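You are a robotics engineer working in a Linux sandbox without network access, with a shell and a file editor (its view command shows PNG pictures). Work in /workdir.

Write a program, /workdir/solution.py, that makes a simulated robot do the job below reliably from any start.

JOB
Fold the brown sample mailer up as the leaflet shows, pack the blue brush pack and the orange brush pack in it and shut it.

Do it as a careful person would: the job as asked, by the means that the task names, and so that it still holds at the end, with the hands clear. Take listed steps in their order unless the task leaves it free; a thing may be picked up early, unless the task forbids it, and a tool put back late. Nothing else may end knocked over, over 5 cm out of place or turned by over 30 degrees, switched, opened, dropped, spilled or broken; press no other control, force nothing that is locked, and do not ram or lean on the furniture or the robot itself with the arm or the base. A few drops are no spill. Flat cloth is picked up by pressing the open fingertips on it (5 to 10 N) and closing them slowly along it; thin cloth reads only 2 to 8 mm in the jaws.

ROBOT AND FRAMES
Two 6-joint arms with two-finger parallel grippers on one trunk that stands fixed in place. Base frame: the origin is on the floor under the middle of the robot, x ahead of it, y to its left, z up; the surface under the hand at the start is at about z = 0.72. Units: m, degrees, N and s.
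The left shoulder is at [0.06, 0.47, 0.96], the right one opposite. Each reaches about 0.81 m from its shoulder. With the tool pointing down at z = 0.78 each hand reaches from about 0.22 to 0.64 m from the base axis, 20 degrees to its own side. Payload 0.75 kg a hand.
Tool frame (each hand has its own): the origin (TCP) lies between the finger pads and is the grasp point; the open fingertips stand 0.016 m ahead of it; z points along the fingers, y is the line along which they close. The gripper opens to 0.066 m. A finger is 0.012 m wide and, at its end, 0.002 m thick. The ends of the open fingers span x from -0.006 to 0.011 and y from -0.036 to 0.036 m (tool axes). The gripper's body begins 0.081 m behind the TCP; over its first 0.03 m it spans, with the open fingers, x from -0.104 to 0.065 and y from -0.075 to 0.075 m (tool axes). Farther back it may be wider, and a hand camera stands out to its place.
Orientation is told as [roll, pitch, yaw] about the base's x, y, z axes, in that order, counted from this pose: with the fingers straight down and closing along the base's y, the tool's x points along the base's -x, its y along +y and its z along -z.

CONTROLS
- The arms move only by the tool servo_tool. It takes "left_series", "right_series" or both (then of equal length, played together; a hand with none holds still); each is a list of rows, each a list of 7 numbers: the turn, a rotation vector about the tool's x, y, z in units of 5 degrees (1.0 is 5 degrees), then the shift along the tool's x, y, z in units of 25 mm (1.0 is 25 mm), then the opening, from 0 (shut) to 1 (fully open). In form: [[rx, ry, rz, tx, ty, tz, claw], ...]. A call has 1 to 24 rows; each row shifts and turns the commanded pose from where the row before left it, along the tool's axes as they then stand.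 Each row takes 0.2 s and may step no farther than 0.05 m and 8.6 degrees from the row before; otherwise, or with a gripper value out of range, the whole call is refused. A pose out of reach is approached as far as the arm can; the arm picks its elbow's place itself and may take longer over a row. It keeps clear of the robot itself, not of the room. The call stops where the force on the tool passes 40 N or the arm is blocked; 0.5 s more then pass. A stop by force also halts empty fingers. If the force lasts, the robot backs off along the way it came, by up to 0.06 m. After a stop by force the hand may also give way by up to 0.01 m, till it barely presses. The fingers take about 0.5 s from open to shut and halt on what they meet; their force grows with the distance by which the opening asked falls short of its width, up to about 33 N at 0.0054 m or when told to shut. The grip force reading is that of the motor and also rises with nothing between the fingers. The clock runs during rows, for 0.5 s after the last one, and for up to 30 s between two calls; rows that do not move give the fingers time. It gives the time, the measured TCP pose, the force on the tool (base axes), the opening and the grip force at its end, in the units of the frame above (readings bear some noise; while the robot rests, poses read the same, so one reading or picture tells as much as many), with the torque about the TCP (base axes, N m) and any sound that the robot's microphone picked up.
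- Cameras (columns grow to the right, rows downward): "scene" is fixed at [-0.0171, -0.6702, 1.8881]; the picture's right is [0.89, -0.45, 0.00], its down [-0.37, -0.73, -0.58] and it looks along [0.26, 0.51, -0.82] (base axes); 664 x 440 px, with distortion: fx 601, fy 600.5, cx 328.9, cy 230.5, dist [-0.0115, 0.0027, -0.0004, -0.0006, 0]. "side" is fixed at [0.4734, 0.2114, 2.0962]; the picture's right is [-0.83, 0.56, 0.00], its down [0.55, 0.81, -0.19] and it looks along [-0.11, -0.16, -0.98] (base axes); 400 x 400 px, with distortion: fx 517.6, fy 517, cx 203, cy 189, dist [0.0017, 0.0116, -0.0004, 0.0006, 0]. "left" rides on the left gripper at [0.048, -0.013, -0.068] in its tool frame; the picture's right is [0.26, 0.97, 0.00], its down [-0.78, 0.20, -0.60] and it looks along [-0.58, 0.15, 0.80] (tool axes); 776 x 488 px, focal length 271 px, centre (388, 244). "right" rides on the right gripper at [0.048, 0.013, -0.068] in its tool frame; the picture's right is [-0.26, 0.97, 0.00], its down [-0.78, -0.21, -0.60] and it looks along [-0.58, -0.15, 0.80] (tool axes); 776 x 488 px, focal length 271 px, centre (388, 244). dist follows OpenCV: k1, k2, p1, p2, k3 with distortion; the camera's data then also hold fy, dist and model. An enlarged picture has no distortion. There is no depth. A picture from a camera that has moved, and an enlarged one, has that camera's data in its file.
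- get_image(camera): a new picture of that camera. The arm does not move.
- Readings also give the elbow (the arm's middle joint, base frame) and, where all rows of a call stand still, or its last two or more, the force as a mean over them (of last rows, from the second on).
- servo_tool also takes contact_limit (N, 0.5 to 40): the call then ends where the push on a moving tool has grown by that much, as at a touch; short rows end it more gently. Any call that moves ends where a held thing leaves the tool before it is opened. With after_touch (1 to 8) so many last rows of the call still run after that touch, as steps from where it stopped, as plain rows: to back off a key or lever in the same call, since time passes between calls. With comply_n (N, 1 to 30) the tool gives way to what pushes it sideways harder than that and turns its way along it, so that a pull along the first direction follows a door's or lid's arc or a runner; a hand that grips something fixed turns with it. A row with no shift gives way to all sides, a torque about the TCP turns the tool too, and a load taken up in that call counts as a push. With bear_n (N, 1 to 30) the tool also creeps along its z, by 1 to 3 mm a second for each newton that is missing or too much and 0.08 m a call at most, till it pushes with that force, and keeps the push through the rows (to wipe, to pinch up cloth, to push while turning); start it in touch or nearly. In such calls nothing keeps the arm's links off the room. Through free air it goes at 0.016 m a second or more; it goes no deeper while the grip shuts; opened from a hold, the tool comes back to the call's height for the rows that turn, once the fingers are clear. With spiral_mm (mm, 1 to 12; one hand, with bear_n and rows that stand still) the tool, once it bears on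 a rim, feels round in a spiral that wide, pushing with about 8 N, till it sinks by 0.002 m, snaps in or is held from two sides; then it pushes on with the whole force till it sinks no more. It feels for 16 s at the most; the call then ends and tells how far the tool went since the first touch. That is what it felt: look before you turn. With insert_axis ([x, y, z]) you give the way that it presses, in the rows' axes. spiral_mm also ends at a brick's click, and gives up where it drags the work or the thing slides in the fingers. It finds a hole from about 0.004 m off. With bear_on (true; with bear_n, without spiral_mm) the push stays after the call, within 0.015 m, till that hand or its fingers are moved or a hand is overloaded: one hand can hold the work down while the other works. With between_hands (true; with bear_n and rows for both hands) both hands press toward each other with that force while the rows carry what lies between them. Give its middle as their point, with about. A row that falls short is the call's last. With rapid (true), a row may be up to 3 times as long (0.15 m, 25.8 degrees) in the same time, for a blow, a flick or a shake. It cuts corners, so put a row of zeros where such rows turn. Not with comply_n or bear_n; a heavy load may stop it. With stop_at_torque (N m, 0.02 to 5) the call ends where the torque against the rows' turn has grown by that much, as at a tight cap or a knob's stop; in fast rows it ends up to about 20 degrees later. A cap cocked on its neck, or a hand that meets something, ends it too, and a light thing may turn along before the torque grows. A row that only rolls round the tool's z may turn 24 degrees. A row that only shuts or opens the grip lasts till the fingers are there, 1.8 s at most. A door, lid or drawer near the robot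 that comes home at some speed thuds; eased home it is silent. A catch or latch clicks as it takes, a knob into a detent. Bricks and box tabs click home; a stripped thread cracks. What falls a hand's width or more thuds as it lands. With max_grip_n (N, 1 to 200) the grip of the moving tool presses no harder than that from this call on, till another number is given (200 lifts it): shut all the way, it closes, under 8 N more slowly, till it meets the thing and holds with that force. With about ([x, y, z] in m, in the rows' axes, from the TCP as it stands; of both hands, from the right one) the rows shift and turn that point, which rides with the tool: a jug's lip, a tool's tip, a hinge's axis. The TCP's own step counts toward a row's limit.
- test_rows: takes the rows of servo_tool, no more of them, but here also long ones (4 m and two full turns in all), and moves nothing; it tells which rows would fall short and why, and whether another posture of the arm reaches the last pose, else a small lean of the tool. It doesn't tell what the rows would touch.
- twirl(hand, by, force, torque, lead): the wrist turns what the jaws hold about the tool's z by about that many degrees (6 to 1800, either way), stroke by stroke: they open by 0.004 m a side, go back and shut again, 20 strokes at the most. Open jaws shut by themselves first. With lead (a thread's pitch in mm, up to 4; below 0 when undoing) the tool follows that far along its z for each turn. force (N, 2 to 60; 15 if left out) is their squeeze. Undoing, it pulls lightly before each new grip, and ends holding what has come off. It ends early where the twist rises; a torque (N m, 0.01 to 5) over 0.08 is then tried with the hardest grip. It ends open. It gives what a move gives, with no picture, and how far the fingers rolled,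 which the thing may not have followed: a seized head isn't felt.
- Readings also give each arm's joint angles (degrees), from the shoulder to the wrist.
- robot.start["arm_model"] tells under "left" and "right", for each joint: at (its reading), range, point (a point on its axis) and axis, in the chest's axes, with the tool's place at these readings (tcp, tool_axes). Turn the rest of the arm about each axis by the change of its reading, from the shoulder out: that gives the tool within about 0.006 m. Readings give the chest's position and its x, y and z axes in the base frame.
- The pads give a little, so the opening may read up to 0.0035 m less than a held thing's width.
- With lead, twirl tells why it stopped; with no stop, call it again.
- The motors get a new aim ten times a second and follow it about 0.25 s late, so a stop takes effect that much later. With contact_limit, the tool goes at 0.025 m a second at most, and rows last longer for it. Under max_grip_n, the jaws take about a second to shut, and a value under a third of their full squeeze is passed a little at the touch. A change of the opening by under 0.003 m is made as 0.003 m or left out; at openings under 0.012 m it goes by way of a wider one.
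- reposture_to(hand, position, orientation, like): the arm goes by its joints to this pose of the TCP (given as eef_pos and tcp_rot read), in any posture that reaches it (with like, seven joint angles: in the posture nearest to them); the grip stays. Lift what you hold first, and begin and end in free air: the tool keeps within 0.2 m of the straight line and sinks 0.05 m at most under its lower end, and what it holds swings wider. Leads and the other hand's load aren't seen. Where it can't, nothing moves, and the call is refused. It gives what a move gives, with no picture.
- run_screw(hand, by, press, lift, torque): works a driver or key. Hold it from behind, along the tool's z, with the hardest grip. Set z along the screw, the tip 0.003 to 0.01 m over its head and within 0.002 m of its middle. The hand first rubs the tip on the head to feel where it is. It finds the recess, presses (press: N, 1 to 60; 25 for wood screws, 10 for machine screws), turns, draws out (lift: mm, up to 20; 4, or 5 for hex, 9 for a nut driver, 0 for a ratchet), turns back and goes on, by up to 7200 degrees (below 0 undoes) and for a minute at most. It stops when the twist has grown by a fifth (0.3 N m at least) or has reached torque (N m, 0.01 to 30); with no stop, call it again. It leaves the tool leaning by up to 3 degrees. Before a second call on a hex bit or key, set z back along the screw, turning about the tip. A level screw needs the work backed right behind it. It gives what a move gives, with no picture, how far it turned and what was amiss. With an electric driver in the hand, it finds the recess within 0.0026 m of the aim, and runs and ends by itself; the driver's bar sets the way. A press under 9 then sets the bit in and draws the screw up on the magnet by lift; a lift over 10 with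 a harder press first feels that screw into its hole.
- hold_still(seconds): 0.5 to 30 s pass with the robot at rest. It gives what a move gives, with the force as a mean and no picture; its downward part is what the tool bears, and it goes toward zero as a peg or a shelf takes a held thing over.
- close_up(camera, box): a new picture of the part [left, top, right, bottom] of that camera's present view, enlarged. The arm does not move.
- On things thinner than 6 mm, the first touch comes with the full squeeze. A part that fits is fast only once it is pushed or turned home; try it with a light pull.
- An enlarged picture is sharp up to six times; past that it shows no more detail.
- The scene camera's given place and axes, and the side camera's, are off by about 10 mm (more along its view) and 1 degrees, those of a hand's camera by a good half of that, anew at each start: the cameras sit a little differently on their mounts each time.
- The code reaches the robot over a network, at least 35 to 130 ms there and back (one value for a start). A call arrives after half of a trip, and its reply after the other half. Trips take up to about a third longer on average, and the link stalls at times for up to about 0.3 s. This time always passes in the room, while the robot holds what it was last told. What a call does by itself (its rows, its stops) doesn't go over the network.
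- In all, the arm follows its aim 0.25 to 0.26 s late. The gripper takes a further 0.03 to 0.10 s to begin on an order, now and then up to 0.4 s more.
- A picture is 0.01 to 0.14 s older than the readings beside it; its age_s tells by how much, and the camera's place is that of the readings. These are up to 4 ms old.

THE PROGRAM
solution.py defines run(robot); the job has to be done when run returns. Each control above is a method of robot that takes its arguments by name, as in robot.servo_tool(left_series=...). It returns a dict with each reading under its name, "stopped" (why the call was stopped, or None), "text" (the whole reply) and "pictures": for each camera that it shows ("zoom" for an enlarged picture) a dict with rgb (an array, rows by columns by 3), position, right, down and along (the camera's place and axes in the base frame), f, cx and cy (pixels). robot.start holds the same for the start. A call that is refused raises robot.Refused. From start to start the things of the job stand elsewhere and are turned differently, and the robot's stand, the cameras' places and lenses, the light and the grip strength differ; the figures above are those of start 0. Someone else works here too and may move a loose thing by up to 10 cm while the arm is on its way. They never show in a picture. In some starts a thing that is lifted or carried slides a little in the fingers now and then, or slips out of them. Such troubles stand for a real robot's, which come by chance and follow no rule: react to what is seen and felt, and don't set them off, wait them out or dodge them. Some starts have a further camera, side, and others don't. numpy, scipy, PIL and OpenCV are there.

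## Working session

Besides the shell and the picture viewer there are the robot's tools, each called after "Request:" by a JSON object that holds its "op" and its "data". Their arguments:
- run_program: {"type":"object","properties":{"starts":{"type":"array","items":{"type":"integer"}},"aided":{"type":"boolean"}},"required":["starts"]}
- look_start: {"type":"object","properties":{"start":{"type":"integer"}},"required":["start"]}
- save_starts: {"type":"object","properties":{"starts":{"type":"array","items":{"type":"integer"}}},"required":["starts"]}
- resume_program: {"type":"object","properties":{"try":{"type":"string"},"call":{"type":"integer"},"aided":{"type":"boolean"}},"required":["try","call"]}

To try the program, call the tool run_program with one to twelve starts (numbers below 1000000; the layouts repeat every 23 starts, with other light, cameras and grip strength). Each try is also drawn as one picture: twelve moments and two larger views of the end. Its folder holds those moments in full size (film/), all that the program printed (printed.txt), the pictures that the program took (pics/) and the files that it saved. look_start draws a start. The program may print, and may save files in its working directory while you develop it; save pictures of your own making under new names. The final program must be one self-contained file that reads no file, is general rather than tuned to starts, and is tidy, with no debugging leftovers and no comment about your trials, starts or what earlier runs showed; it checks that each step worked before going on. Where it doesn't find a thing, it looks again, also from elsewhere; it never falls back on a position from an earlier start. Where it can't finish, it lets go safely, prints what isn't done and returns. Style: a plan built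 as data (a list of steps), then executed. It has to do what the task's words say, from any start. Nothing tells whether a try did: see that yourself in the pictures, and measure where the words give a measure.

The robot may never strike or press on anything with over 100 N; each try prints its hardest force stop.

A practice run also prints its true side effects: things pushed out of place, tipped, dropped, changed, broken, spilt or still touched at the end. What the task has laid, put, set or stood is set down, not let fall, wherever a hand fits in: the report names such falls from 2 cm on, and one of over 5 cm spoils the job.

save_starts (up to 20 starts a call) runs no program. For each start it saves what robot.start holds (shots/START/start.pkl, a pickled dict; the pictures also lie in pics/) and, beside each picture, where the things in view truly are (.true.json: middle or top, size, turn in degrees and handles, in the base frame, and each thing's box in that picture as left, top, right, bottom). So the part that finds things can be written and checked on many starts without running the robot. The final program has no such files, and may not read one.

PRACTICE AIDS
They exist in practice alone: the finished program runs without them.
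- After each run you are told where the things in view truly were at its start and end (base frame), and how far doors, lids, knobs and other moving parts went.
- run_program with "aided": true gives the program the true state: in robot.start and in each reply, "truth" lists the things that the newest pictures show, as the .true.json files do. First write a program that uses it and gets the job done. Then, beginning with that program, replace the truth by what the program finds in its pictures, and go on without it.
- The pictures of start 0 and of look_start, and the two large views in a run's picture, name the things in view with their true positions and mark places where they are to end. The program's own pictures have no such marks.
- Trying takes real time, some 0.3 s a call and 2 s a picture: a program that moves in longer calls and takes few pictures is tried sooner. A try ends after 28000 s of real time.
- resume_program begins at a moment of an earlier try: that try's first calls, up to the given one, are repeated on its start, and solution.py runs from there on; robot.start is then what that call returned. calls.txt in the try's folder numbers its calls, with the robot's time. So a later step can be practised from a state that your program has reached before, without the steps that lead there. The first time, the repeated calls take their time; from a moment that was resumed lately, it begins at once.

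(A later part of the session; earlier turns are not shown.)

```bash
cd /workdir/dev && cat steps.py
```

```text
HOME={'left':np.array([5,-15,105.]),'right':np.array([30,-5,95.])}
def radial(h,p): return unit([p[0]-0.06,p[1]-0.47*SIDE[h],0])
def home(b,*hands):
    for h in hands: travel(b,h,np.r_[HOME[h],b.arm[h].qg[3:]])
BODY=np.array([(x,y,-70) for x in (-30,30) for y in (-76,76)]+[(-104,y,-85) for y in (-24,24)]+[(66,y,-72) for y in (-27,27)]+[(x,y,-130) for x in (-35,35) for y in (-40,40)])/1000
def approach(b,rise=90,back=0,**goals):
    for h,(p,R,width,q) in goals.items(): travel(b,h,b.arm[h].joints(p-R[:,2]*back/1000+UPWARD*rise/1000,R,q),width)
    b.move(step=0.02,free=True,**{h:[(w[0]-w[1][:,2]*back/1000,w[1],w[2])]*(back>0)+[w] for h,w in goals.items()})
def leave(b,*hands,rise=90,back=0):
    for h in hands: b.arm[h].bear=np.zeros(3)
    b.move(step=0.02,**{h:[b.here(h,back=back)]*(back>0)+[b.here(h,(0,0,rise),back)] for h in hands})
def outline(angles,below=0.035):
    Rs,ts=panel_frames(angles); P=np.einsum('nij,nj->ni',Rs[S_PANEL],S_POINT)+ts[S_PANEL]
    return P[(S_HINGE<0)&(P[:,2]<below),:2]
def pose_of(b): return np.array([*b.c[:2],rv(b.M)[2]])
def set_pose(b,pose): b.c=np.array([*pose[:2],TABLE]); b.M=ex([0,0,pose[2]])
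def tray_gap(b,P):
    q=(P-b.tray[:2])@ex([0,0,b.tray[2]])[:2,:2]
    return np.linalg.norm(np.maximum(abs(q)-[0.085,0.095],0),axis=1).min()
def find_place(b,P,best,scale,front=0.1,suits=lambda pose:True):
    """the clear place for an outline that is nearest to the best one, and a way there"""
    start=pose_of(b); floor=np.array(PANELS['floor'][3])/1000; gap=min(0.015,tray_gap(b,placed(P,start))-0.002)
    grid=np.stack(np.meshgrid(np.arange(0.29,0.47,0.005),np.arange(-0.04,0.36,0.01),np.arange(-40,21,2)),-1).reshape(-1,3)
    for goal in grid[np.argsort((((grid-best)/scale)**2).sum(1))]*[1,1,np.pi/180]:
        Q=placed(P,goal)
        if min(Q[:,0].min(),goal[0]-front*np.cos(goal[2]))>0.178 and Q[:,0].max()<b.span[1]+0.003 and placed(floor,goal)[:,0].min()>b.span[0]-0.015 and tray_gap(b,Q)>0.016 and tray_gap(b,placed(P*0.5,goal))>0 and suits(goal): break
    else: raise Short('no place for the mailer')
    for y in np.arange(goal[1],0.4,0.01):
        via=np.array([goal[0],y,goal[2]])
        if all(tray_gap(b,placed(P,start+(via-start)*u))>gap for u in np.linspace(0,1,15)): break
    return [p+(q-p)*u for p,q in ((start,via),(via,goal)) for u in np.arange(1,7)/6 if np.abs(q-p).max()>1e-3]
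def carry(b,h,way):
    p,R=b.arm[h].goal; p,R=(p-b.c)@b.M,b.M.T@R; turns=[ex([0,0,w[2]]) for w in way]
    b.norec=True
    if way: b.move(step=0.015,ang=3,**{h:[(np.array([*w[:2],TABLE])+M@p,M@R,0) for w,M in zip(way,turns)]}); set_pose(b,way[-1])
    b.norec=False; b.note('carried to %s'%(pose_of(b)*[1,1,57.3]).round(3),h)
def note_room(b):
    x=placed(outline({}),pose_of(b))[:,0]; b.span=x.min(),x.max()+0.008; b.leaflet=x.max()+0.015,b.c[1]
def survey(b):
    b.ang=dict.fromkeys(HINGES,0); b.tray=np.array([0.45,-0.18,0])
    for h in HANDS: b.swing(h,np.r_[HOME[h],0,90,45]); b.jaws(h,66)
    if OFFLINE: b.look(); t=b.T['black sample tray']; b.tray=np.array([*t['centre'][:2],np.radians(t['yaw'])]); return note_room(b)
    view=scene_view(b); pose,match,share=locate(view,view.brown,OUTLINES,TABLE,(0.39,0.19),0.18,np.radians(np.arange(-60,61,3)),0.006)
    print('scene',pose*[1,1,57.3],match,share); set_pose(b,pose); note_room(b); b.places=[pose]
    for h in HANDS: gather(b,h,7); note_room(b); home(b,h); b.compare()
    b.tray=np.array([*(np.array(b.T['blue brush pack']['centre'])+b.T['orange brush pack']['centre'])[:2]/2,np.radians(b.T['blue brush pack']['yaw']-90)])
def recalibrate(b):
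    if OFFLINE: return home(b,*HANDS)
    b.places.append(pose_of(b)); home(b,'left')
    for h in HANDS[::-1]: gather(b,h,5); home(b,h); b.compare()
def hold(b,force,rise=90,**goals):
    approach(b,rise,**goals); b.settle(*goals,tol=0.002)
    b.move(step=0.003,**{h:[b.here(h,(0,0,-4))] for h in goals}); b.press(**{h:(0,0,-force) for h in goals})
def astride(b,hinge,out,r,a,w,z=0,most=8):
    """a station with one fingertip behind a hinge and the hand rolled away from the panel"""
    hinge,out=np.array([*hinge,0.]),np.array([*out,0.])
    return leaned(b,hinge+out*r+UPWARD*(2.7+2*sin(max(a,0))+z),UPWARD*cos(a)-out*sin(a),-out*cos(a)-UPWARD*sin(a),w,dict.fromkeys(('front','fearL','fearR'),0),most=most,scale=8)
def unbite(b,h):
    a=b.arm[h]; a.goal=a.pose; a.qg=a.q.copy(); a.bear=np.zeros(3); a.claw=max(0,a.width-2)
    b.move(**{h:[b.here(h,(0,0,2)),b.here(h,(0,0,5)),b.here(h,(0,0,9),0,min(66,a.claw+9)),b.here(h,(0,0,14),8,66),b.here(h,(0,0,18),22,66)]}); b.note('let go',h)
def lever(b,h,hinge,out,length,top=48,most=8):
    """stand one fingertip behind a flat panel's hinge, squeeze its free edge with the other and roll the hand"""
    r=-2.5; wide=length+4-r; lean=-np.degrees(2.5/wide); at=lambda *v:astride(b,hinge,out,r,*v,most=most)
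    way=steer(b,h,[at(lean,wide,5),at(lean,wide,-0.5)]+[at(a,length-r-1) for a in np.linspace(0,top,5)[1:]],rigid=True)
    approach(b,rise=60,**{h:way[0]}); b.settle(h); b.move(step=0.002,**{h:way[1:2]})
    b.press(tries=1,**{h:(0,0,-20)}); b.note('pressed',h); b.jaws(h,0,18); b.note('bite',h)
    b.move(step=0.004,ang=2,kw={'resume':False},**{h:[(p,R,0,q) for p,R,_,q in way[2:]]}); b.note('rolled',h); b.wait(2); unbite(b,h)
def crimp(b,h,hinge,out,length,route,top=40,most=8):
    """close the jaws astride a lifted panel till it stands pinched between them"""
    a=b.arm[h]; r=-2; rolls=np.linspace(0,top,5); wide=min(66,length*cos(b.ang['front'])+10)
    way=steer(b,h,[astride(b,hinge,out,r,0,wide,z,most) for z in (35,5)]+[astride(b,hinge,out,r,t,wide,0,most) for t in rolls]+carried(b,astride(b,hinge,out,r,0,0,0,most),route[2::3])+carried(b,astride(b,hinge,out,r,42,0,0,most),route[-1:]),rigid=True)
    approach(b,rise=40,**{h:way[0]}); b.move(free=True,**{h:way[1:2]}); b.settle(h); b.move(step=0.002,**{h:way[2:3]}); b.press(tries=1,**{h:(0,0,-8)}); b.note('pressed',h)
    def opened(w,width): p,R=w[:2]; return p-R[:,1]*np.sign(R[:,1]@b.M@[*out,0])*(wide-width)/2000,R,width
    for w in way[2:7]:
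        while True:
            was=a.width; b.move(step=0.004,ang=3,kw={'resume':False,'max_grip_n':25},**{h:[opened(w,max(0,was-9))]}); b.note('crimp',h)
            if a.width<6: b.jaws(h,0,30); b.move(**{h:[opened(way[2],0)]}); return True
            if a.width>was-3: break
    b.wait(2); unbite(b,h); return False
def nudge(b,h,far):
    """push the flat blank away from the robot by its thumb notch"""
    at=lambda X,z:leaned(b,np.array([X,0,z]),np.array([sin(24),0,cos(24)]),np.array([0,1.,0]),0,{},most=8)
    way=steer(b,h,[at(-115,8),at(-115,1),at(-109+far,1)],rigid=True)
    approach(b,rise=60,**{h:way[0]}); b.settle(h,tol=0.002); b.move(step=0.003,**{h:way[1:2]}); b.press(tries=1,**{h:(0,0,-3)}); b.note('down',h)
    b.move(step=0.004,**{h:[b.here(h,(6+far,0,0))]}); b.note('nudged',h); b.move(**{h:[b.here(h,(-3,0,4))]}); leave(b,h,rise=60); b.c=b.c+b.M[:,0]*far/1000; look(b,h,views=1)
def front_wall(b):
    h='left'; Y=-42 if pose_of(b)[2]>0 else 42; notch=(-51.5,0),(-1,0)
    for attempt in range(3):
        lack=max(0.181-(p[:,None]+BODY@R.transpose(0,2,1))[...,0].min(1).max() for p,R,*_ in (astride(b,*notch,-2.5,-2.5,60),astride(b,(-51.5,Y),(-1,0),-2,0,66)))
        if lack>0: nudge(b,h,min(1000*lack+4,18))
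    b.span=b.span[0],max(b.span[1],placed(outline({}),pose_of(b))[:,0].max()); route=lambda:find_place(b,outline({'front':85}),(0.335,0.18,-2),(0.02,0.03,4),0.145)
    for attempt in range(6):
        if b.ang['front']<14: lever(b,h,*notch,53.5,most=16)
        elif crimp(b,h,(-51.5,Y),(-1,0),62.4,route(),most=8): break
        leave(b,h,rise=50); look(b,h,'front',views=1)
    else: raise Short('front wall')
    b.note('pinched',h,az=90,el=10); b.arm[h].bear=np.array([0,0,-1.])
    carry(b,h,route()); b.arm[h].bear=np.array([0,0,-6.])
    b.c=b.c+b.M[:,0]*(b.finger(h,(1,0,0))[0]+50.2)/1000
    way=steer(b,h,[astride(b,(-51.5,Y),(-1,0),*v) for v in ((-2,0,3),(-2,0,50),(-4,0,56,6),(-19,0,66,6),(-19,0,66),(-19,0,40),(-19,10,26),(-19,26,21),(-19,44,11))],holding=True)
    b.move(**{h:way[:2]}); b.arm[h].bear=np.zeros(3); b.move(step=0.006,**{h:way[2:5]}); b.press(tries=1,**{h:(0,0,-10)})
    b.move(step=0.006,ang=3,kw={'max_grip_n':28},**{h:way[5:]}); b.note('over',h,az=90,el=10); b.wait(4)
    b.move(**{h:way[:4:-1]}); b.arm[h].bear=np.zeros(3); b.note('off',h)
    leave(b,h,rise=110); look(b,h,'front'); assert b.ang['front']>65
def back_wall(b):
    name='back'; e=1; ear='bearL'; h='left'; out=(e,0,0); under=(0,0,-1)
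    hold(b,12,right=b.tip((20,-203,9),(0.2,-0.55,0.8),(0,1,0))+(np.array([50,40,90,0,60,0]),))
    lever(b,h,(80,90),(0,1),48,44); leave(b,h,rise=100)
    fork=lambda a,d,z,up,w=66,th=0:b.on(ear,{name:th,ear:a},(e*97,90+d,z),(e*sin(15),cos(15)*cos(up),cos(15)*sin(up)),out,w,under)
    look(b,h,ear,views=1); w=fork(15,68,-9,28); approach(b,**{h:w+(ik(h,*w[:2],True),)}); b.settle(h); b.note('before',h)
    b.move(step=0.006,**{h:[fork(18,36,-6,26),fork(32,34,-3,14),fork(46,30,-1.5,0),fork(46,16,-1.5,0),fork(46,16,-1.5,0,14)]})
    b.jaws(h,0,28); b.note('ear gripped',h)
    b.arm[h].bear=np.array([0,0,-2.])
    roll=lambda th:b.on(ear,{name:th,ear:np.interp(th,[0,45,85],[46,33,0])},(e*97,106,0),(e*sin(15),cos(15),0),out)
    b.move(**{h:[roll(th) for th in np.linspace(0,104,15)[1:]]}); b.note('roll',h)
    b.wait(2); b.move(**{h:[roll(th) for th in (90,80,70,60)]}); b.arm[h].bear=np.zeros(3); b.jaws(h,40); b.note('rest',h)
    b.look()
    deep=lambda th,y=81,w=0:b.on(name,{name:th},(e*105,y,0),(e*sin(25),cos(25),0),out,w)
    th=b.ang[name]; b.move(**{h:[deep(th,110,40),deep(th,81,40)]}); b.jaws(h,0); b.note('wall gripped',h); b.arm[h].bear=np.array([0,0,-2.])
    b.move(**{h:[deep(t) for t in np.linspace(th,120,9)[1:]]}); b.note('roll',h,az=90,el=30)
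    def push(th,r,u):
        lag=u*(th-112); n=np.array([-e*sin(lag),0,-cos(lag)]); rad=np.array([e*cos(lag),0,-sin(lag)])
        return b.on(name,{name:th},(e*(51.5+r),81,-1.35),rad*sin(25+5*u)+np.array([0,cos(25),0])+n*0.15*u,rad,3+u*47,under)
    b.move(step=0.003,**{h:[push(122,53,0.5),push(124,52,1)]}); b.note('open',h,az=90,el=5)
    b.move(step=0.004,**{h:[push(130,49,1),push(136,47,1),push(141,46,1)]}); b.note('push',h)
    b.press(**{h:b.M@[-4,0,-11]}); b.note('pressed',h,az=90,el=5); b.wait(4); b.arm[h].bear=np.zeros(3)
    back=lambda th:b.on(name,{name:th},(e*98,81,-1.35),(e*sin(25),cos(25),-0.1),out,50,under)
    b.arm[h].claw=55; b.move(**{h:[w[:2]+(55,) for w in (push(126,46,1),back(112),back(100),back(88),back(75))]}); b.note('off',h)
    leave(b,h,back=80); leave(b,'right'); b.note('done',h,az=200); home(b,'right'); look(b,h,'back','lid','front'); assert b.ang['back']>70
def front_grip(b,h,angle,width,most=44):
    """a station for holding the front wall near its end"""
    s=SIDE[h]; leans=[(t,m) for t in range(4,most+1,8) for m in (s,-s)]; P=point('front',{'front':angle},(-95.5,s*56,0)); a=max(angle,84)
    ws=[b.tip(P,(-cos(t)*cos(a),s*sin(t),cos(t)*sin(a)),(0,m,0),width) for t,m in leans]
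    return np.array([w[0] for w in ws]),np.array([w[1] for w in ws]),width,{'front':0},(),np.array([((t-18)/10)**2+4*(m!=s) for t,m in leans])
def tipped(b,station):
    """what a station becomes when the mailer is tipped up about its back edge"""
    p,R=station[:2]; edge=b.c+b.M@[0.0515,0,0]; turn=ex(b.M[:,1]*np.radians(18))
    return edge+(p-edge)@turn.T,turn@R
def reaches(b,h,stations,pose,spare=4):
    """whether one of the stations' poses serves at all of them with the mailer at this place"""
    return np.min([room(b,h,*carried(b,st,[pose])[0][:2])[1] for st in stations],axis=0).max()>spare
def take_front(b,h,route=()):
    """hold the mailer by its front wall"""
    grip=front_grip(b,h,88,0); end=route[-1] if route else pose_of(b)
    way=steer(b,h,[front_grip(b,h,b.ang['front'],30),grip]+carried(b,grip,route[2::3])+carried(b,tipped(b,grip),[end]),rigid=True)
    approach(b,rise=60,back=30,**{h:way[0]}); b.jaws(h,0); b.note('front gripped',h)
    b.arm[h].bear=np.array([0,0,-2.]); b.move(**{h:way[1:2]})
def bear_down(b,h,force=10): b.arm[h].bear=np.array([0,0,-force]); b.move(**{h:[b.here(h)]})
def let_go(b,h): b.arm[h].bear=np.zeros(3); b.move(**{h:[b.here(h,width=30)]}); leave(b,h,back=40,rise=80); home(b,h)
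def shift(b,h,best,scale):
    grips={g:[front_grip(b,g,74,30,36),front_grip(b,g,88,0,36)] for g in HANDS}
    route=find_place(b,outline(b.ang),best,scale,0.14,lambda pose:all(reaches(b,g,v+[tipped(b,v[1])],pose) for g,v in grips.items())); take_front(b,h,route); carry(b,h,route); bear_down(b,h); look(b,OTHER[h],'back','bear'+OTHER[h][0].upper(),views=1)
def to_place3(b): shift(b,'left',(0.345,0.12,0),(0.03,0.03,8))
def ear(b,h,name):
    s=SIDE[h]; e=1 if name=='back' else -1; panel=name[0]+'ear'+h[0].upper(); start=b.ang[panel]
    def at(a,gap=0,rise=0):
        A={name:np.interp(a,[0,60],[b.ang[name],88]),panel:a}
        return poke(b,point(panel,A,(e*74,s*129,-4.5-gap))+UPWARD*rise,A,[panel])
    way=steer(b,h,[poke(b,np.array([e*80,s*158,48]),{},[panel]),at(start,12,4)]+[at(a) for a in np.linspace(start,144,9)]+[at(a) for a in (120,98,80)]+[at(80,14,4),poke(b,np.array([e*15,s*140,55]),{panel:80},[panel])])
    approach(b,rise=60,**{h:way[0]}); b.note('start',h)
    b.move(step=0.012,ang=6,**{h:way[1:11]}); b.note('ear in',h,az=90*s,el=50,half=0.17); b.wait(3)
    b.move(step=0.02,ang=7,**{h:way[11:]}); leave(b,h,rise=55); b.note('ear done',h); look(b,h,panel,name)
def swap(b,h): let_go(b,OTHER[h]); look(b,h,'front',views=1); take_front(b,h); bear_down(b,h); look(b,OTHER[h],'back',views=1)
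def chain(h): return [k+h[0].upper() for k in ('outer','top','inner')]
def on_flap(h,r,*angles,X=6): return point(chain(h)[2],dict(zip(chain(h),angles)),(X,SIDE[h]*r,-1.35))
def flap_finger(b,h,which,P,up,w,most=32):
    s=SIDE[h]; return leaned(b,np.array(P,float),np.array([0,s*cos(up),sin(up)]),which*np.array([0,-s*sin(up),cos(up)]),w,dict.fromkeys(chain(h),0),most=most)
def raise_wall(b,h):
    s=SIDE[h]; g=OTHER[h]; finger=lambda *v:flap_finger(b,h,-1,*v)
    enter=[finger((-24,s*y,z),45,66,16) for y,z in ((241,13),(208,11))]
    rise=[finger(on_flap(h,r,*A),up,66) for r,A,up in ((172,(12,1,1),42),(168,(30,2,1),38),(170,(50,3,2),32),(174,(72,4,3),28),(180,(90,9,6),26))]
    away=[finger((6,s*y,z),up,66) for y,z,up in ((150,68,26),(215,60,30),(240,75,34))]
    way=steer(b,h,enter+rise+away)
    p,R=b.arm[g].goal; edge=b.c+b.M@[0.0515,0,0]; turn=ex(b.M[:,1]*np.radians(18))
    b.arm[g].bear=np.zeros(3); b.move(**{g:[(edge+turn@(p-edge),turn@R,0)]})
    approach(b,rise=50,back=10,**{h:way[0]}); b.note('before',h)
    b.move(step=0.008,**{h:way[1:2]}); b.note('in',h)
    b.arm[g].bear=np.array([0,0,-10.]); b.move(**{g:[(p,R,0)]})
    b.move(step=0.008,**{h:way[2:7]}); b.note('up',h); b.wait(2); b.move(step=0.016,**{h:way[7:]}); leave(b,h,rise=70); b.note('raised',h); look(b,h,chain(h)[0],views=1)
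def square(b,h):
    """push the back wall upright by the lid's wing and let it come back slowly, so that its ears lie low"""
    s=SIDE[h]; wing='wing'+h[0].upper(); start=b.ang['back']
    def at(a,gap=0,out=0): return poke(b,point(wing,{'back':a},(176,s*(124+out),-3-gap)),{'back':a},[wing])
    way=steer(b,h,[at(start,22,25),at(start,14),at(88),at(98),at(88),at(78),at(78,10,25)],rigid=True)
    approach(b,rise=40,back=20,**{h:way[0]}); b.move(**{h:way[1:2]}); b.move(step=0.008,**{h:way[2:4]}); b.note('pushed',h,az=90,el=10); b.wait(1)
    b.move(step=0.003,**{h:way[4:6]}); b.move(**{h:way[6:]}); b.note('squared',h); leave(b,h,rise=40,back=20); b.look()
def roll_wall(b,h):
    s=SIDE[h]; X=4; n=h[0].upper(); finger=lambda *v:flap_finger(b,h,*v); on=lambda *v:on_flap(h,*v,X=X); angles={**dict.fromkeys(chain(h),0),'fear'+n:0,'bear'+n:0,'back':b.ang['back']}
    def jaws(low,lean,width):
        return leaned(b,np.array([X,s*(94.6-min(0,lean)*0.2),low]),np.array([0,s*sin(lean),cos(lean)]),np.array([0,s*cos(lean),-sin(lean)]),width,angles,most=36,step=4,pivot=20)
    def pinch(T,d,low):
        top=min(90,0.8*T); y,z=(on(163+d,90,top,T-top)-[0,s*94.6,low])[1:]; return jaws(low,np.degrees(np.arctan2(z,-s*y)),np.hypot(y,z))
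    again=[finger(-1,(X,s*252,31),36,32),finger(1,(X,s*205,58),36,32)]+[finger(1,on(r,*A),up,w) for r,A,up,w in ((192,(48,3,2),32,36),(192,(70,6,4),27,42),(192,(88,12,8),22,46))]
    roll=[pinch(*w) for w in ((45,30,52),(68,31,50),(90,32,44),(105,34,41),(120,37,37),(135,41,31),(148,46,26))]+[jaws(21,-6,w) for w in (28,20,14,8)]
    way=steer(b,h,again+roll)
    approach(b,rise=70,back=10,**{h:way[0]}); b.note('before',h)
    for i,k in ((1,6),(6,8),(8,10),(10,12),(12,13),(13,14),(14,15),(15,16)):
        b.move(step=0.008,kw={'max_grip_n':200},**{h:way[i:k]}); b.note('roll%d'%k,h,az=180,el=3,at=(0,s*80,60),half=0.16)
    b.shot('rolled',h); b.jaws(h,12); b.note('eased',h)
    b.jaws(h,0,10); b.note('pinched',h); b.move(step=0.003,**{h:[b.here(h,(0,0,-8))]}); b.note('down',h)
def off_wall(b,h): b.jaws(h,26); leave(b,h,back=50,rise=50); b.note('side done',h,az=200); look(b,h,*chain(h))
STEPS=[(survey,),(front_wall,),(back_wall,),(to_place3,),(ear,'right','back'),(ear,'right','front'),(swap,'right'),(ear,'left','back'),(ear,'left','front'),(raise_wall,'left'),(square,'left'),(roll_wall,'left'),(off_wall,'left')]
```

```bash
cd /workdir && for r in 047 048 049 050 051; do echo "--- $r"; cut -c1-150 runs/${r}_start12/log.txt | grep -v "travel\|steer" | tail -n +9 | head -40; done; sed -n 1,30p dev/model.py; cat dev/rem.py
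```

```text
--- 047
roll16 l[ 7 83 73] F[-1  3 -2] w48 topL=21 innerL=12 |m [ 2 -5] -0 t0 
roll18 l[ 9 74 63] F[0 2 1] w48 bearL=94 topL=58 innerL=16 |m [ 2 -6] -0 t0 
roll20 l[ 8 76 49] F[-2  1  4] w38 bearL=92 outerL=88 topL=72 innerL=44 |m [ 2 -5] -0 t0 
  ! stopped in row 9 (left hand): the held thing left the tool; the commanded pose is now the measured one
roll22 l[ 7 79 40] F[-1  2  4] w24 bearL=89 topL=64 innerL=87 |m [ 1 -5] -0 t0 
deeper l[13 79 21] F[-2  1  6] w22 back=76 outerL=89 topL=56 innerL=108 |m [ 1 -6] -0 t0 
deep l[17 79 19] F[-5  1 10] w18 innerL=112 |m [ 4 -7] -1 t0 
pinched l[18 82 17] F[-5  4 12] w9 back=76 bearL=90 outerL=90 topL=57 innerL=122 |m [ 5 -8] -1 t1 
pinched hard l[19 83 17] F[-5  4 10] w8  |m [ 5 -8] -1 t1 
eased l[18 81 17] F[-1  0  0] w16 back=78 topL=52 innerL=119 |m [ 3 -6] -0 t1 
side done l[ -5  84 109] F[ 0  1 -3] w27 fearL=83 bearL=80 outerL=52 topL=37 innerL=72 outerR=2 |m [-3  0] 2 t2 
end 558.9 263 real 175
--- 048
ears pinched r[  6 -90  23] F[-1 -2  1] w2 front=71 back=76 bearL=80 fearR=84 bearR=86 |m [0 2] 1 t0 
wiped r[  5 -90   9] F[-3 -3  9] w2 back=93 lid=-3 |m [3 2] 1 t0 
ears held r[  5 -89   9] F[-3 -4  8] w2  |m [3 2] 1 t0 
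== 11 roll_wall left 546.0 258 real 127
before l[  7 242  43] F[-2  0  2] w32 lid=-1 bearL=88 outerL=44 fearR=85 |m [0 1] 1 t0 
roll5 l[ 11 101  78] F[-2  7  4] w46 fearL=87 bearL=89 outerL=83 topL=-15 innerL=-22 fearR=92 bearR=90 outerR=10 |m [ 2 -2] -0 t10 
roll7 l[20 96 64] F[ 5 22 -1] w44 fearL=88 outerL=86 topL=-34 innerL=-8 fearR=102 bearR=98 outerR=14 |m [ 13 -11] -5 t14 
roll8 l[ 30 103  66] F[-1 33 10] w46 topL=-37 innerL=-2 |m [ 21 -15] -7 t15 
  ! stops so far: 1, the hardest at 40 N
  ! stopped in row 3 (left hand): the force on the tool passed its limit at 40 N (the readings are from after the stop); the commanded pose is now the
Short stopped in row 3 (left hand): the force on the tool passed its limit at 40 N (the readings are from after the stop); the commanded pose is now t
fail l[ 36 109  63] F[ 2  2 -1] w42 r[  16 -101    8] F[ 0 -4  2] w4 fearL=87 outerL=83 topL=-23 innerL=-11 bearR=100 outerR=12 |m [ 27 -19] -8 t12 
end 565.4 266 real 193
--- 049
front gripped l[-63  51  45] F[0 2 3] w2 front=81 bearL=80 |m [-5 -2] 1 t0 
== 11 regrip right 544.2 257 real 132
ears pinched r[  7 -89  24] F[-2 -3  2] w2 front=88 outerL=45 fearR=90 bearR=91 |m [0 0] 1 t0 
wiped r[  4 -85  14] F[-4 -2 10] w2 back=87 bearL=82 fearR=95 bearR=95 |m [0 0] 1 t0 
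ears held r[  4 -85  13] F[-4 -2  9] w2 outerL=43 |m [0 0] 1 t0 
regripped r[  4 -85  13] F[-3 -1  8] w2 back=89 bearL=84 |m [0 0] 1 t0 
== 12 lean_lid left 565.2 269 real 191
lid back l[109  60 127] F[-5  2  2] w0 back=87 lid=-9 bearL=82 wingL=-2 fearR=89 bearR=92 outerR=5 |m [30 -1] -14 t5 
lid rest l[-30  55 198] F[ 0  0 -2] w0 lid=-1 wingL=-1 |m [0 0] 1 t5 
== 13 roll_wall left 585.8 277 real 247
before l[  8 243  45] F[2 1 2] w32 back=88 outerL=42 |m [0 0] 1 t5 
roll5 l[ 5 95 79] F[0 1 1] w45 fearL=90 bearL=90 outerL=90 topL=3 |m [-1  0] 1 t5 
roll7 l[ 8 81 69] F[ 4  3 -1] w48 back=89 topL=46 innerL=10 fearR=93 bearR=97 outerR=1 |m [-2 -5] 2 t1 
roll8 l[10 76 62] F[3 1 0] w48 topL=64 fearR=94 bearR=98 |m [-1 -6] 2 t0 
roll9 l[ 9 74 56] F[0 0 0] w42 front=83 back=90 topL=83 |m [-2 -6] 2 t0 
roll10 l[ 8 75 52] F[-2  1  2] w39 outerL=89 topL=90 innerL=17 |m [-2 -6] 3 t0 
roll11 l[ 8 77 45] F[-3  1  4] w31 topL=91 innerL=42 fearR=93 bearR=97 |m [-2 -6] 3 t0 
roll12 l[ 9 80 41] F[ 4 -1  1] w26 back=91 innerL=61 |m [-2 -6] 2 t0 
roll13 l[10 81 37] F[1 0 7] w19 innerL=72 |m [-2 -6] 2 t1 
roll14 l[10 81 38] F[-1 -1 12] w17 innerL=73 |m [-2 -6] 2 t1 
roll15 l[11 81 39] F[ 1 -4 12] w17 topL=90 innerL=74 |m [-1 -6] 2 t1 
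pinched l[11 82 39] F[ 1 -2 13] w17 topL=88 innerL=77 |m [-1 -6] 2 t1 
pinched l[11 82 38] F[ 2 -2 11] w17 topL=87 innerL=78 |m [-1 -6] 2 t1 
down l[13 82 37] F[-4  0 15] w17  |m [-1 -6] 2 t1 
== 14 off_wall left 623.3 297 real 349
side done l[-19  90 116] F[-1  0 -2] w26 fearL=83 bearL=88 topL=53 innerL=46 fearR=81 bearR=84 |m [-17   2] 11 t0 
end 639.1 305 real 398
--- 050
[ 20.  -10.9 109.6  99.9   0.1  80.1] [20.0, -10.1, 0.0, 109.9, 87.5, 0.0, 92.4] 1.6 s for 3
[ 20.  -10.5 109.8 120.   -6.   60.1] [20.0, -10.1, 0.0, 110.0, 117.1, -5.7, 62.9] 1.7 s for 3
[ 20. -10. 110. 140. -12.  40.] [19.9, -9.8, 0.0, 110.0, 139.8, -12.2, 40.5] 1.7 s for 3
[ 25.   -8.4 112.   74.9   3.6 100.1] [25.0, -8.1, 0.0, 111.7, 71.9, 3.6, 102.8] 2.2 s for 6
[ 30.  -5. 115.  90.   3.  80.] [29.8, -4.8, 0.0, 114.8, 86.9, 3.0, 83.2] 2.3 s for 6
end 37.4 17 real 54
--- 051
front gripped l[-63  52  45] F[0 1 3] w2 front=81 back=75 bearL=80 |m [-4 -3] 1 t0 
== 11 regrip right 547.6 258 real 147
ears pinched r[ 10 -91  22] F[-1 -5  0] w2 front=88 outerL=44 fearR=88 bearR=88 |m [0 0] 1 t0 
regripped r[  9 -91  21] F[-2 -3  3] w2 front=72 fearR=86 |m [0 0] 1 t0 
== 12 roll_wall left 563.1 266 real 184
before l[  2 242  43] F[-2  0  1] w30 bearR=89 |m [0 0] 1 t0 
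roll6 l[ 9 81 75] F[ 1  2 -2] w48 fearL=106 bearL=112 outerL=95 topL=15 innerL=12 fearR=94 bearR=95 outerR=1 |m [-7 -5] 6 t1 
wiped r[  7 -92   7] F[-3 -5  6] w3 front=71 back=91 fearL=91 bearL=94 wingL=-1 outerL=90 topL=18 fearR=104 bearR=101 |m [ -5 -12] 7 t1 
ears held r[  8 -91   7] F[-1 -3  7] w2 bearL=93 fearR=105 |m [ -5 -11] 7 t0 
roll8 l[12 73 62] F[-2  1  1] w46 fearL=92 bearL=90 wingL=-2 topL=54 innerL=28 fearR=103 |m [ -4 -11] 6 t0 
roll10 l[13 73 44] F[-2  2  4] w43 wingL=-1 outerL=89 topL=68 innerL=60 bearR=100 |m [ -4 -11] 6 t0 
roll12 l[12 75 29] F[-2  1  3] w34 front=70 fearL=90 topL=65 innerL=89 fearR=101 bearR=99 |m [ -4 -10] 6 t0 
roll13 l[14 78 23] F[-1  0  4] w29 fearL=89 topL=62 innerL=100 fearR=100 |m [-3 -9] 7 t0 
roll14 l[14 80 22] F[ 3 -6  5] w21 wingL=-2 topL=60 innerL=109 bearR=98 |m [-3 -9] 6 t0 
  ! stopped in row 2 (left hand): the held thing left the tool; the commanded pose is now the measured one
roll15 l[15 86 24] F[ 2  0 -2] w14 front=68 fearL=90 outerL=90 topL=53 innerL=122 fearR=96 bearR=95 |m [-3 -6] 6 t0 
roll16 l[16 89 23] F[ 1 -1  0] w10 topL=56 fearR=95 |m [-3 -5] 6 t0 
eased l[16 89 23] F[ 1 -2  1] w13 topL=54 fearR=93 bearR=93 |m [-3 -3] 6 t0 
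pinched l[15 90 22] F[ 0 -1  1] w12 topL=55 |m [-4 -3] 6 t0 
down l[17 90 19] F[-2  3 12] w11 topL=56 |m [-3 -3] 6 t0 
== 13 off_wall left 599.2 288 real 284
side done l[-10  86 107] F[ 0  0 -1] w26 fearL=83 bearL=87 wingL=-1 outerL=53 topL=35 innerL=72 |m [-5 -3] 7 t0 
end 615.5 298 real 333
from scipy.ndimage import map_coordinates, gaussian_filter1d
THICK=0.0027
def _mirror(half): return half+[(x,-y) for x,y in half[::-1]]
def _panels():
    """name -> (parent, hinge point, hinge axis, outline); mm, on the flat blank"""
    P={'floor':(None,(0,0),(0,1),_mirror([(-51.5,93.3),(51.5,93.3)])),
       'front':('floor',(-51.5,0),(0,1),_mirror([(-51.5,90),(-113.9,90),(-113.9,11.5),(-108,10),(-103.5,4.5)])),
       'back':('floor',(51.5,0),(0,-1),_mirror([(51.5,90),(114.5,90)])),
       'lid':('back',(114.5,0),(0,-1),_mirror([(114.5,82),(214.1,82)])),
       'tuck':('lid',(214.1,0),(0,-1),_mirror([(214.1,78.6),(251,78.6),(259,77),(265.5,72.5),(270.3,66),(272,58)]))}
    for n,s in (('L',1),('R',-1)):
        def add(name,parent,y,pts): P[name+n]=(parent,(0,s*y),(s,0),[(a,s*b) for a,b in pts])
        ear=[(54.8,90),(54.8,134),(58.8,138),(96.5,138),(111,113),(112.6,90)]
        add('fear','front',90,[(-a,b) for a,b in ear]); add('bear','back',90,ear)
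        add('wing','lid',82,[(117.5,82),(118.5,91),(122,101),(128,111),(136,119.5),(147,128.5),(160,137),(189.3,137),(209,82)])
        add('outer','floor',93.3,[(-52.9,93.3),(52.9,93.3),(52.9,156.3),(-52.9,156.3)])
        add('top','outer'+n,156.3,[(-48.8,156.3),(48.8,156.3),(48.6,163),(-48.6,163)])
        add('inner','top'+n,163,[(-48.6,163),(48.6,163),(46,224.8),(10,224.8),(8.5,227.8),(-8.5,227.8),(-10,224.8),(-46,224.8)])
    return P
PANELS=_panels(); NAMES=list(PANELS); HINGES=NAMES[1:]
def rot(axis,a):
    x,y,z=axis; K=np.array([[0,-z,y],[z,0,-x],[-y,x,0.]]); return np.eye(3)+np.sin(a)*K+(1-np.cos(a))*K@K
def panel_frames(ang):
    """rotation and shift that take each panel's flat points (mid plane z=0) to the mailer's frame"""
    Rs,ts={},{}
    for n,(par,h,ax,_) in PANELS.items():
        if par is None: Rs[n],ts[n]=np.eye(3),np.array([0,0,THICK/2]); continue
        r=rot((*ax,0),np.radians(ang.get(n,0))); h=np.array([*h,0])/1000
        Rs[n]=Rs[par]@r; ts[n]=ts[par]+Rs[par]@(h-r@h)
    return np.array([Rs[n] for n in NAMES]),np.array([ts[n] for n in NAMES])
class Counted:
    def __init__(s,r,n): s.__dict__.update(r=r,n=n)
    def __getattr__(s,k):
        v=getattr(s.r,k)
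        if k in('start','Refused'): return v
        def f(**kw): s.n+=1; return v(**kw)
        return f
def run(robot):
    import base64,traceback,sys,time
    real=sys.stdout; sys.stdout=open('log.txt','w',buffering=1)
    try: run2(robot)
    finally: sys.stdout=real
def run2(robot):
    import base64,traceback,time
    t0=time.time()
    r=Counted(robot,0); b=Rig(r)
    if STATE:
        n,d,arms=pickle.loads(base64.b64decode(STATE)); r.n=n; b.__dict__.update(d)
        for h in HANDS: b.arm[h].__dict__.update(arms[h])
        b.take(robot.start)
    try:
        for i in range(FROM,min(TO,len(STEPS))):
            st=STEPS[i]; b.tag=i; print('==',i,st[0].__name__,*st[1:],b.last['clock'],r.n,'real %.0f'%(time.time()-t0)); st[0](b,*st[1:])
            pickle.dump((r.n,{k:v for k,v in b.__dict__.items() if k not in('r','arm','last')},{h:b.arm[h].__dict__ for h in HANDS}),open('st%d.pkl'%(i+1),'wb'))
    except Exception as e:
        print(type(e).__name__,e,[(f.name,f.lineno) for f in traceback.extract_tb(e.__traceback__)][1:])
        if hasattr(b,'c'): b.note('fail',*HANDS)
    print('end',b.last['clock'],r.n,'real %.0f'%(time.time()-t0))
```

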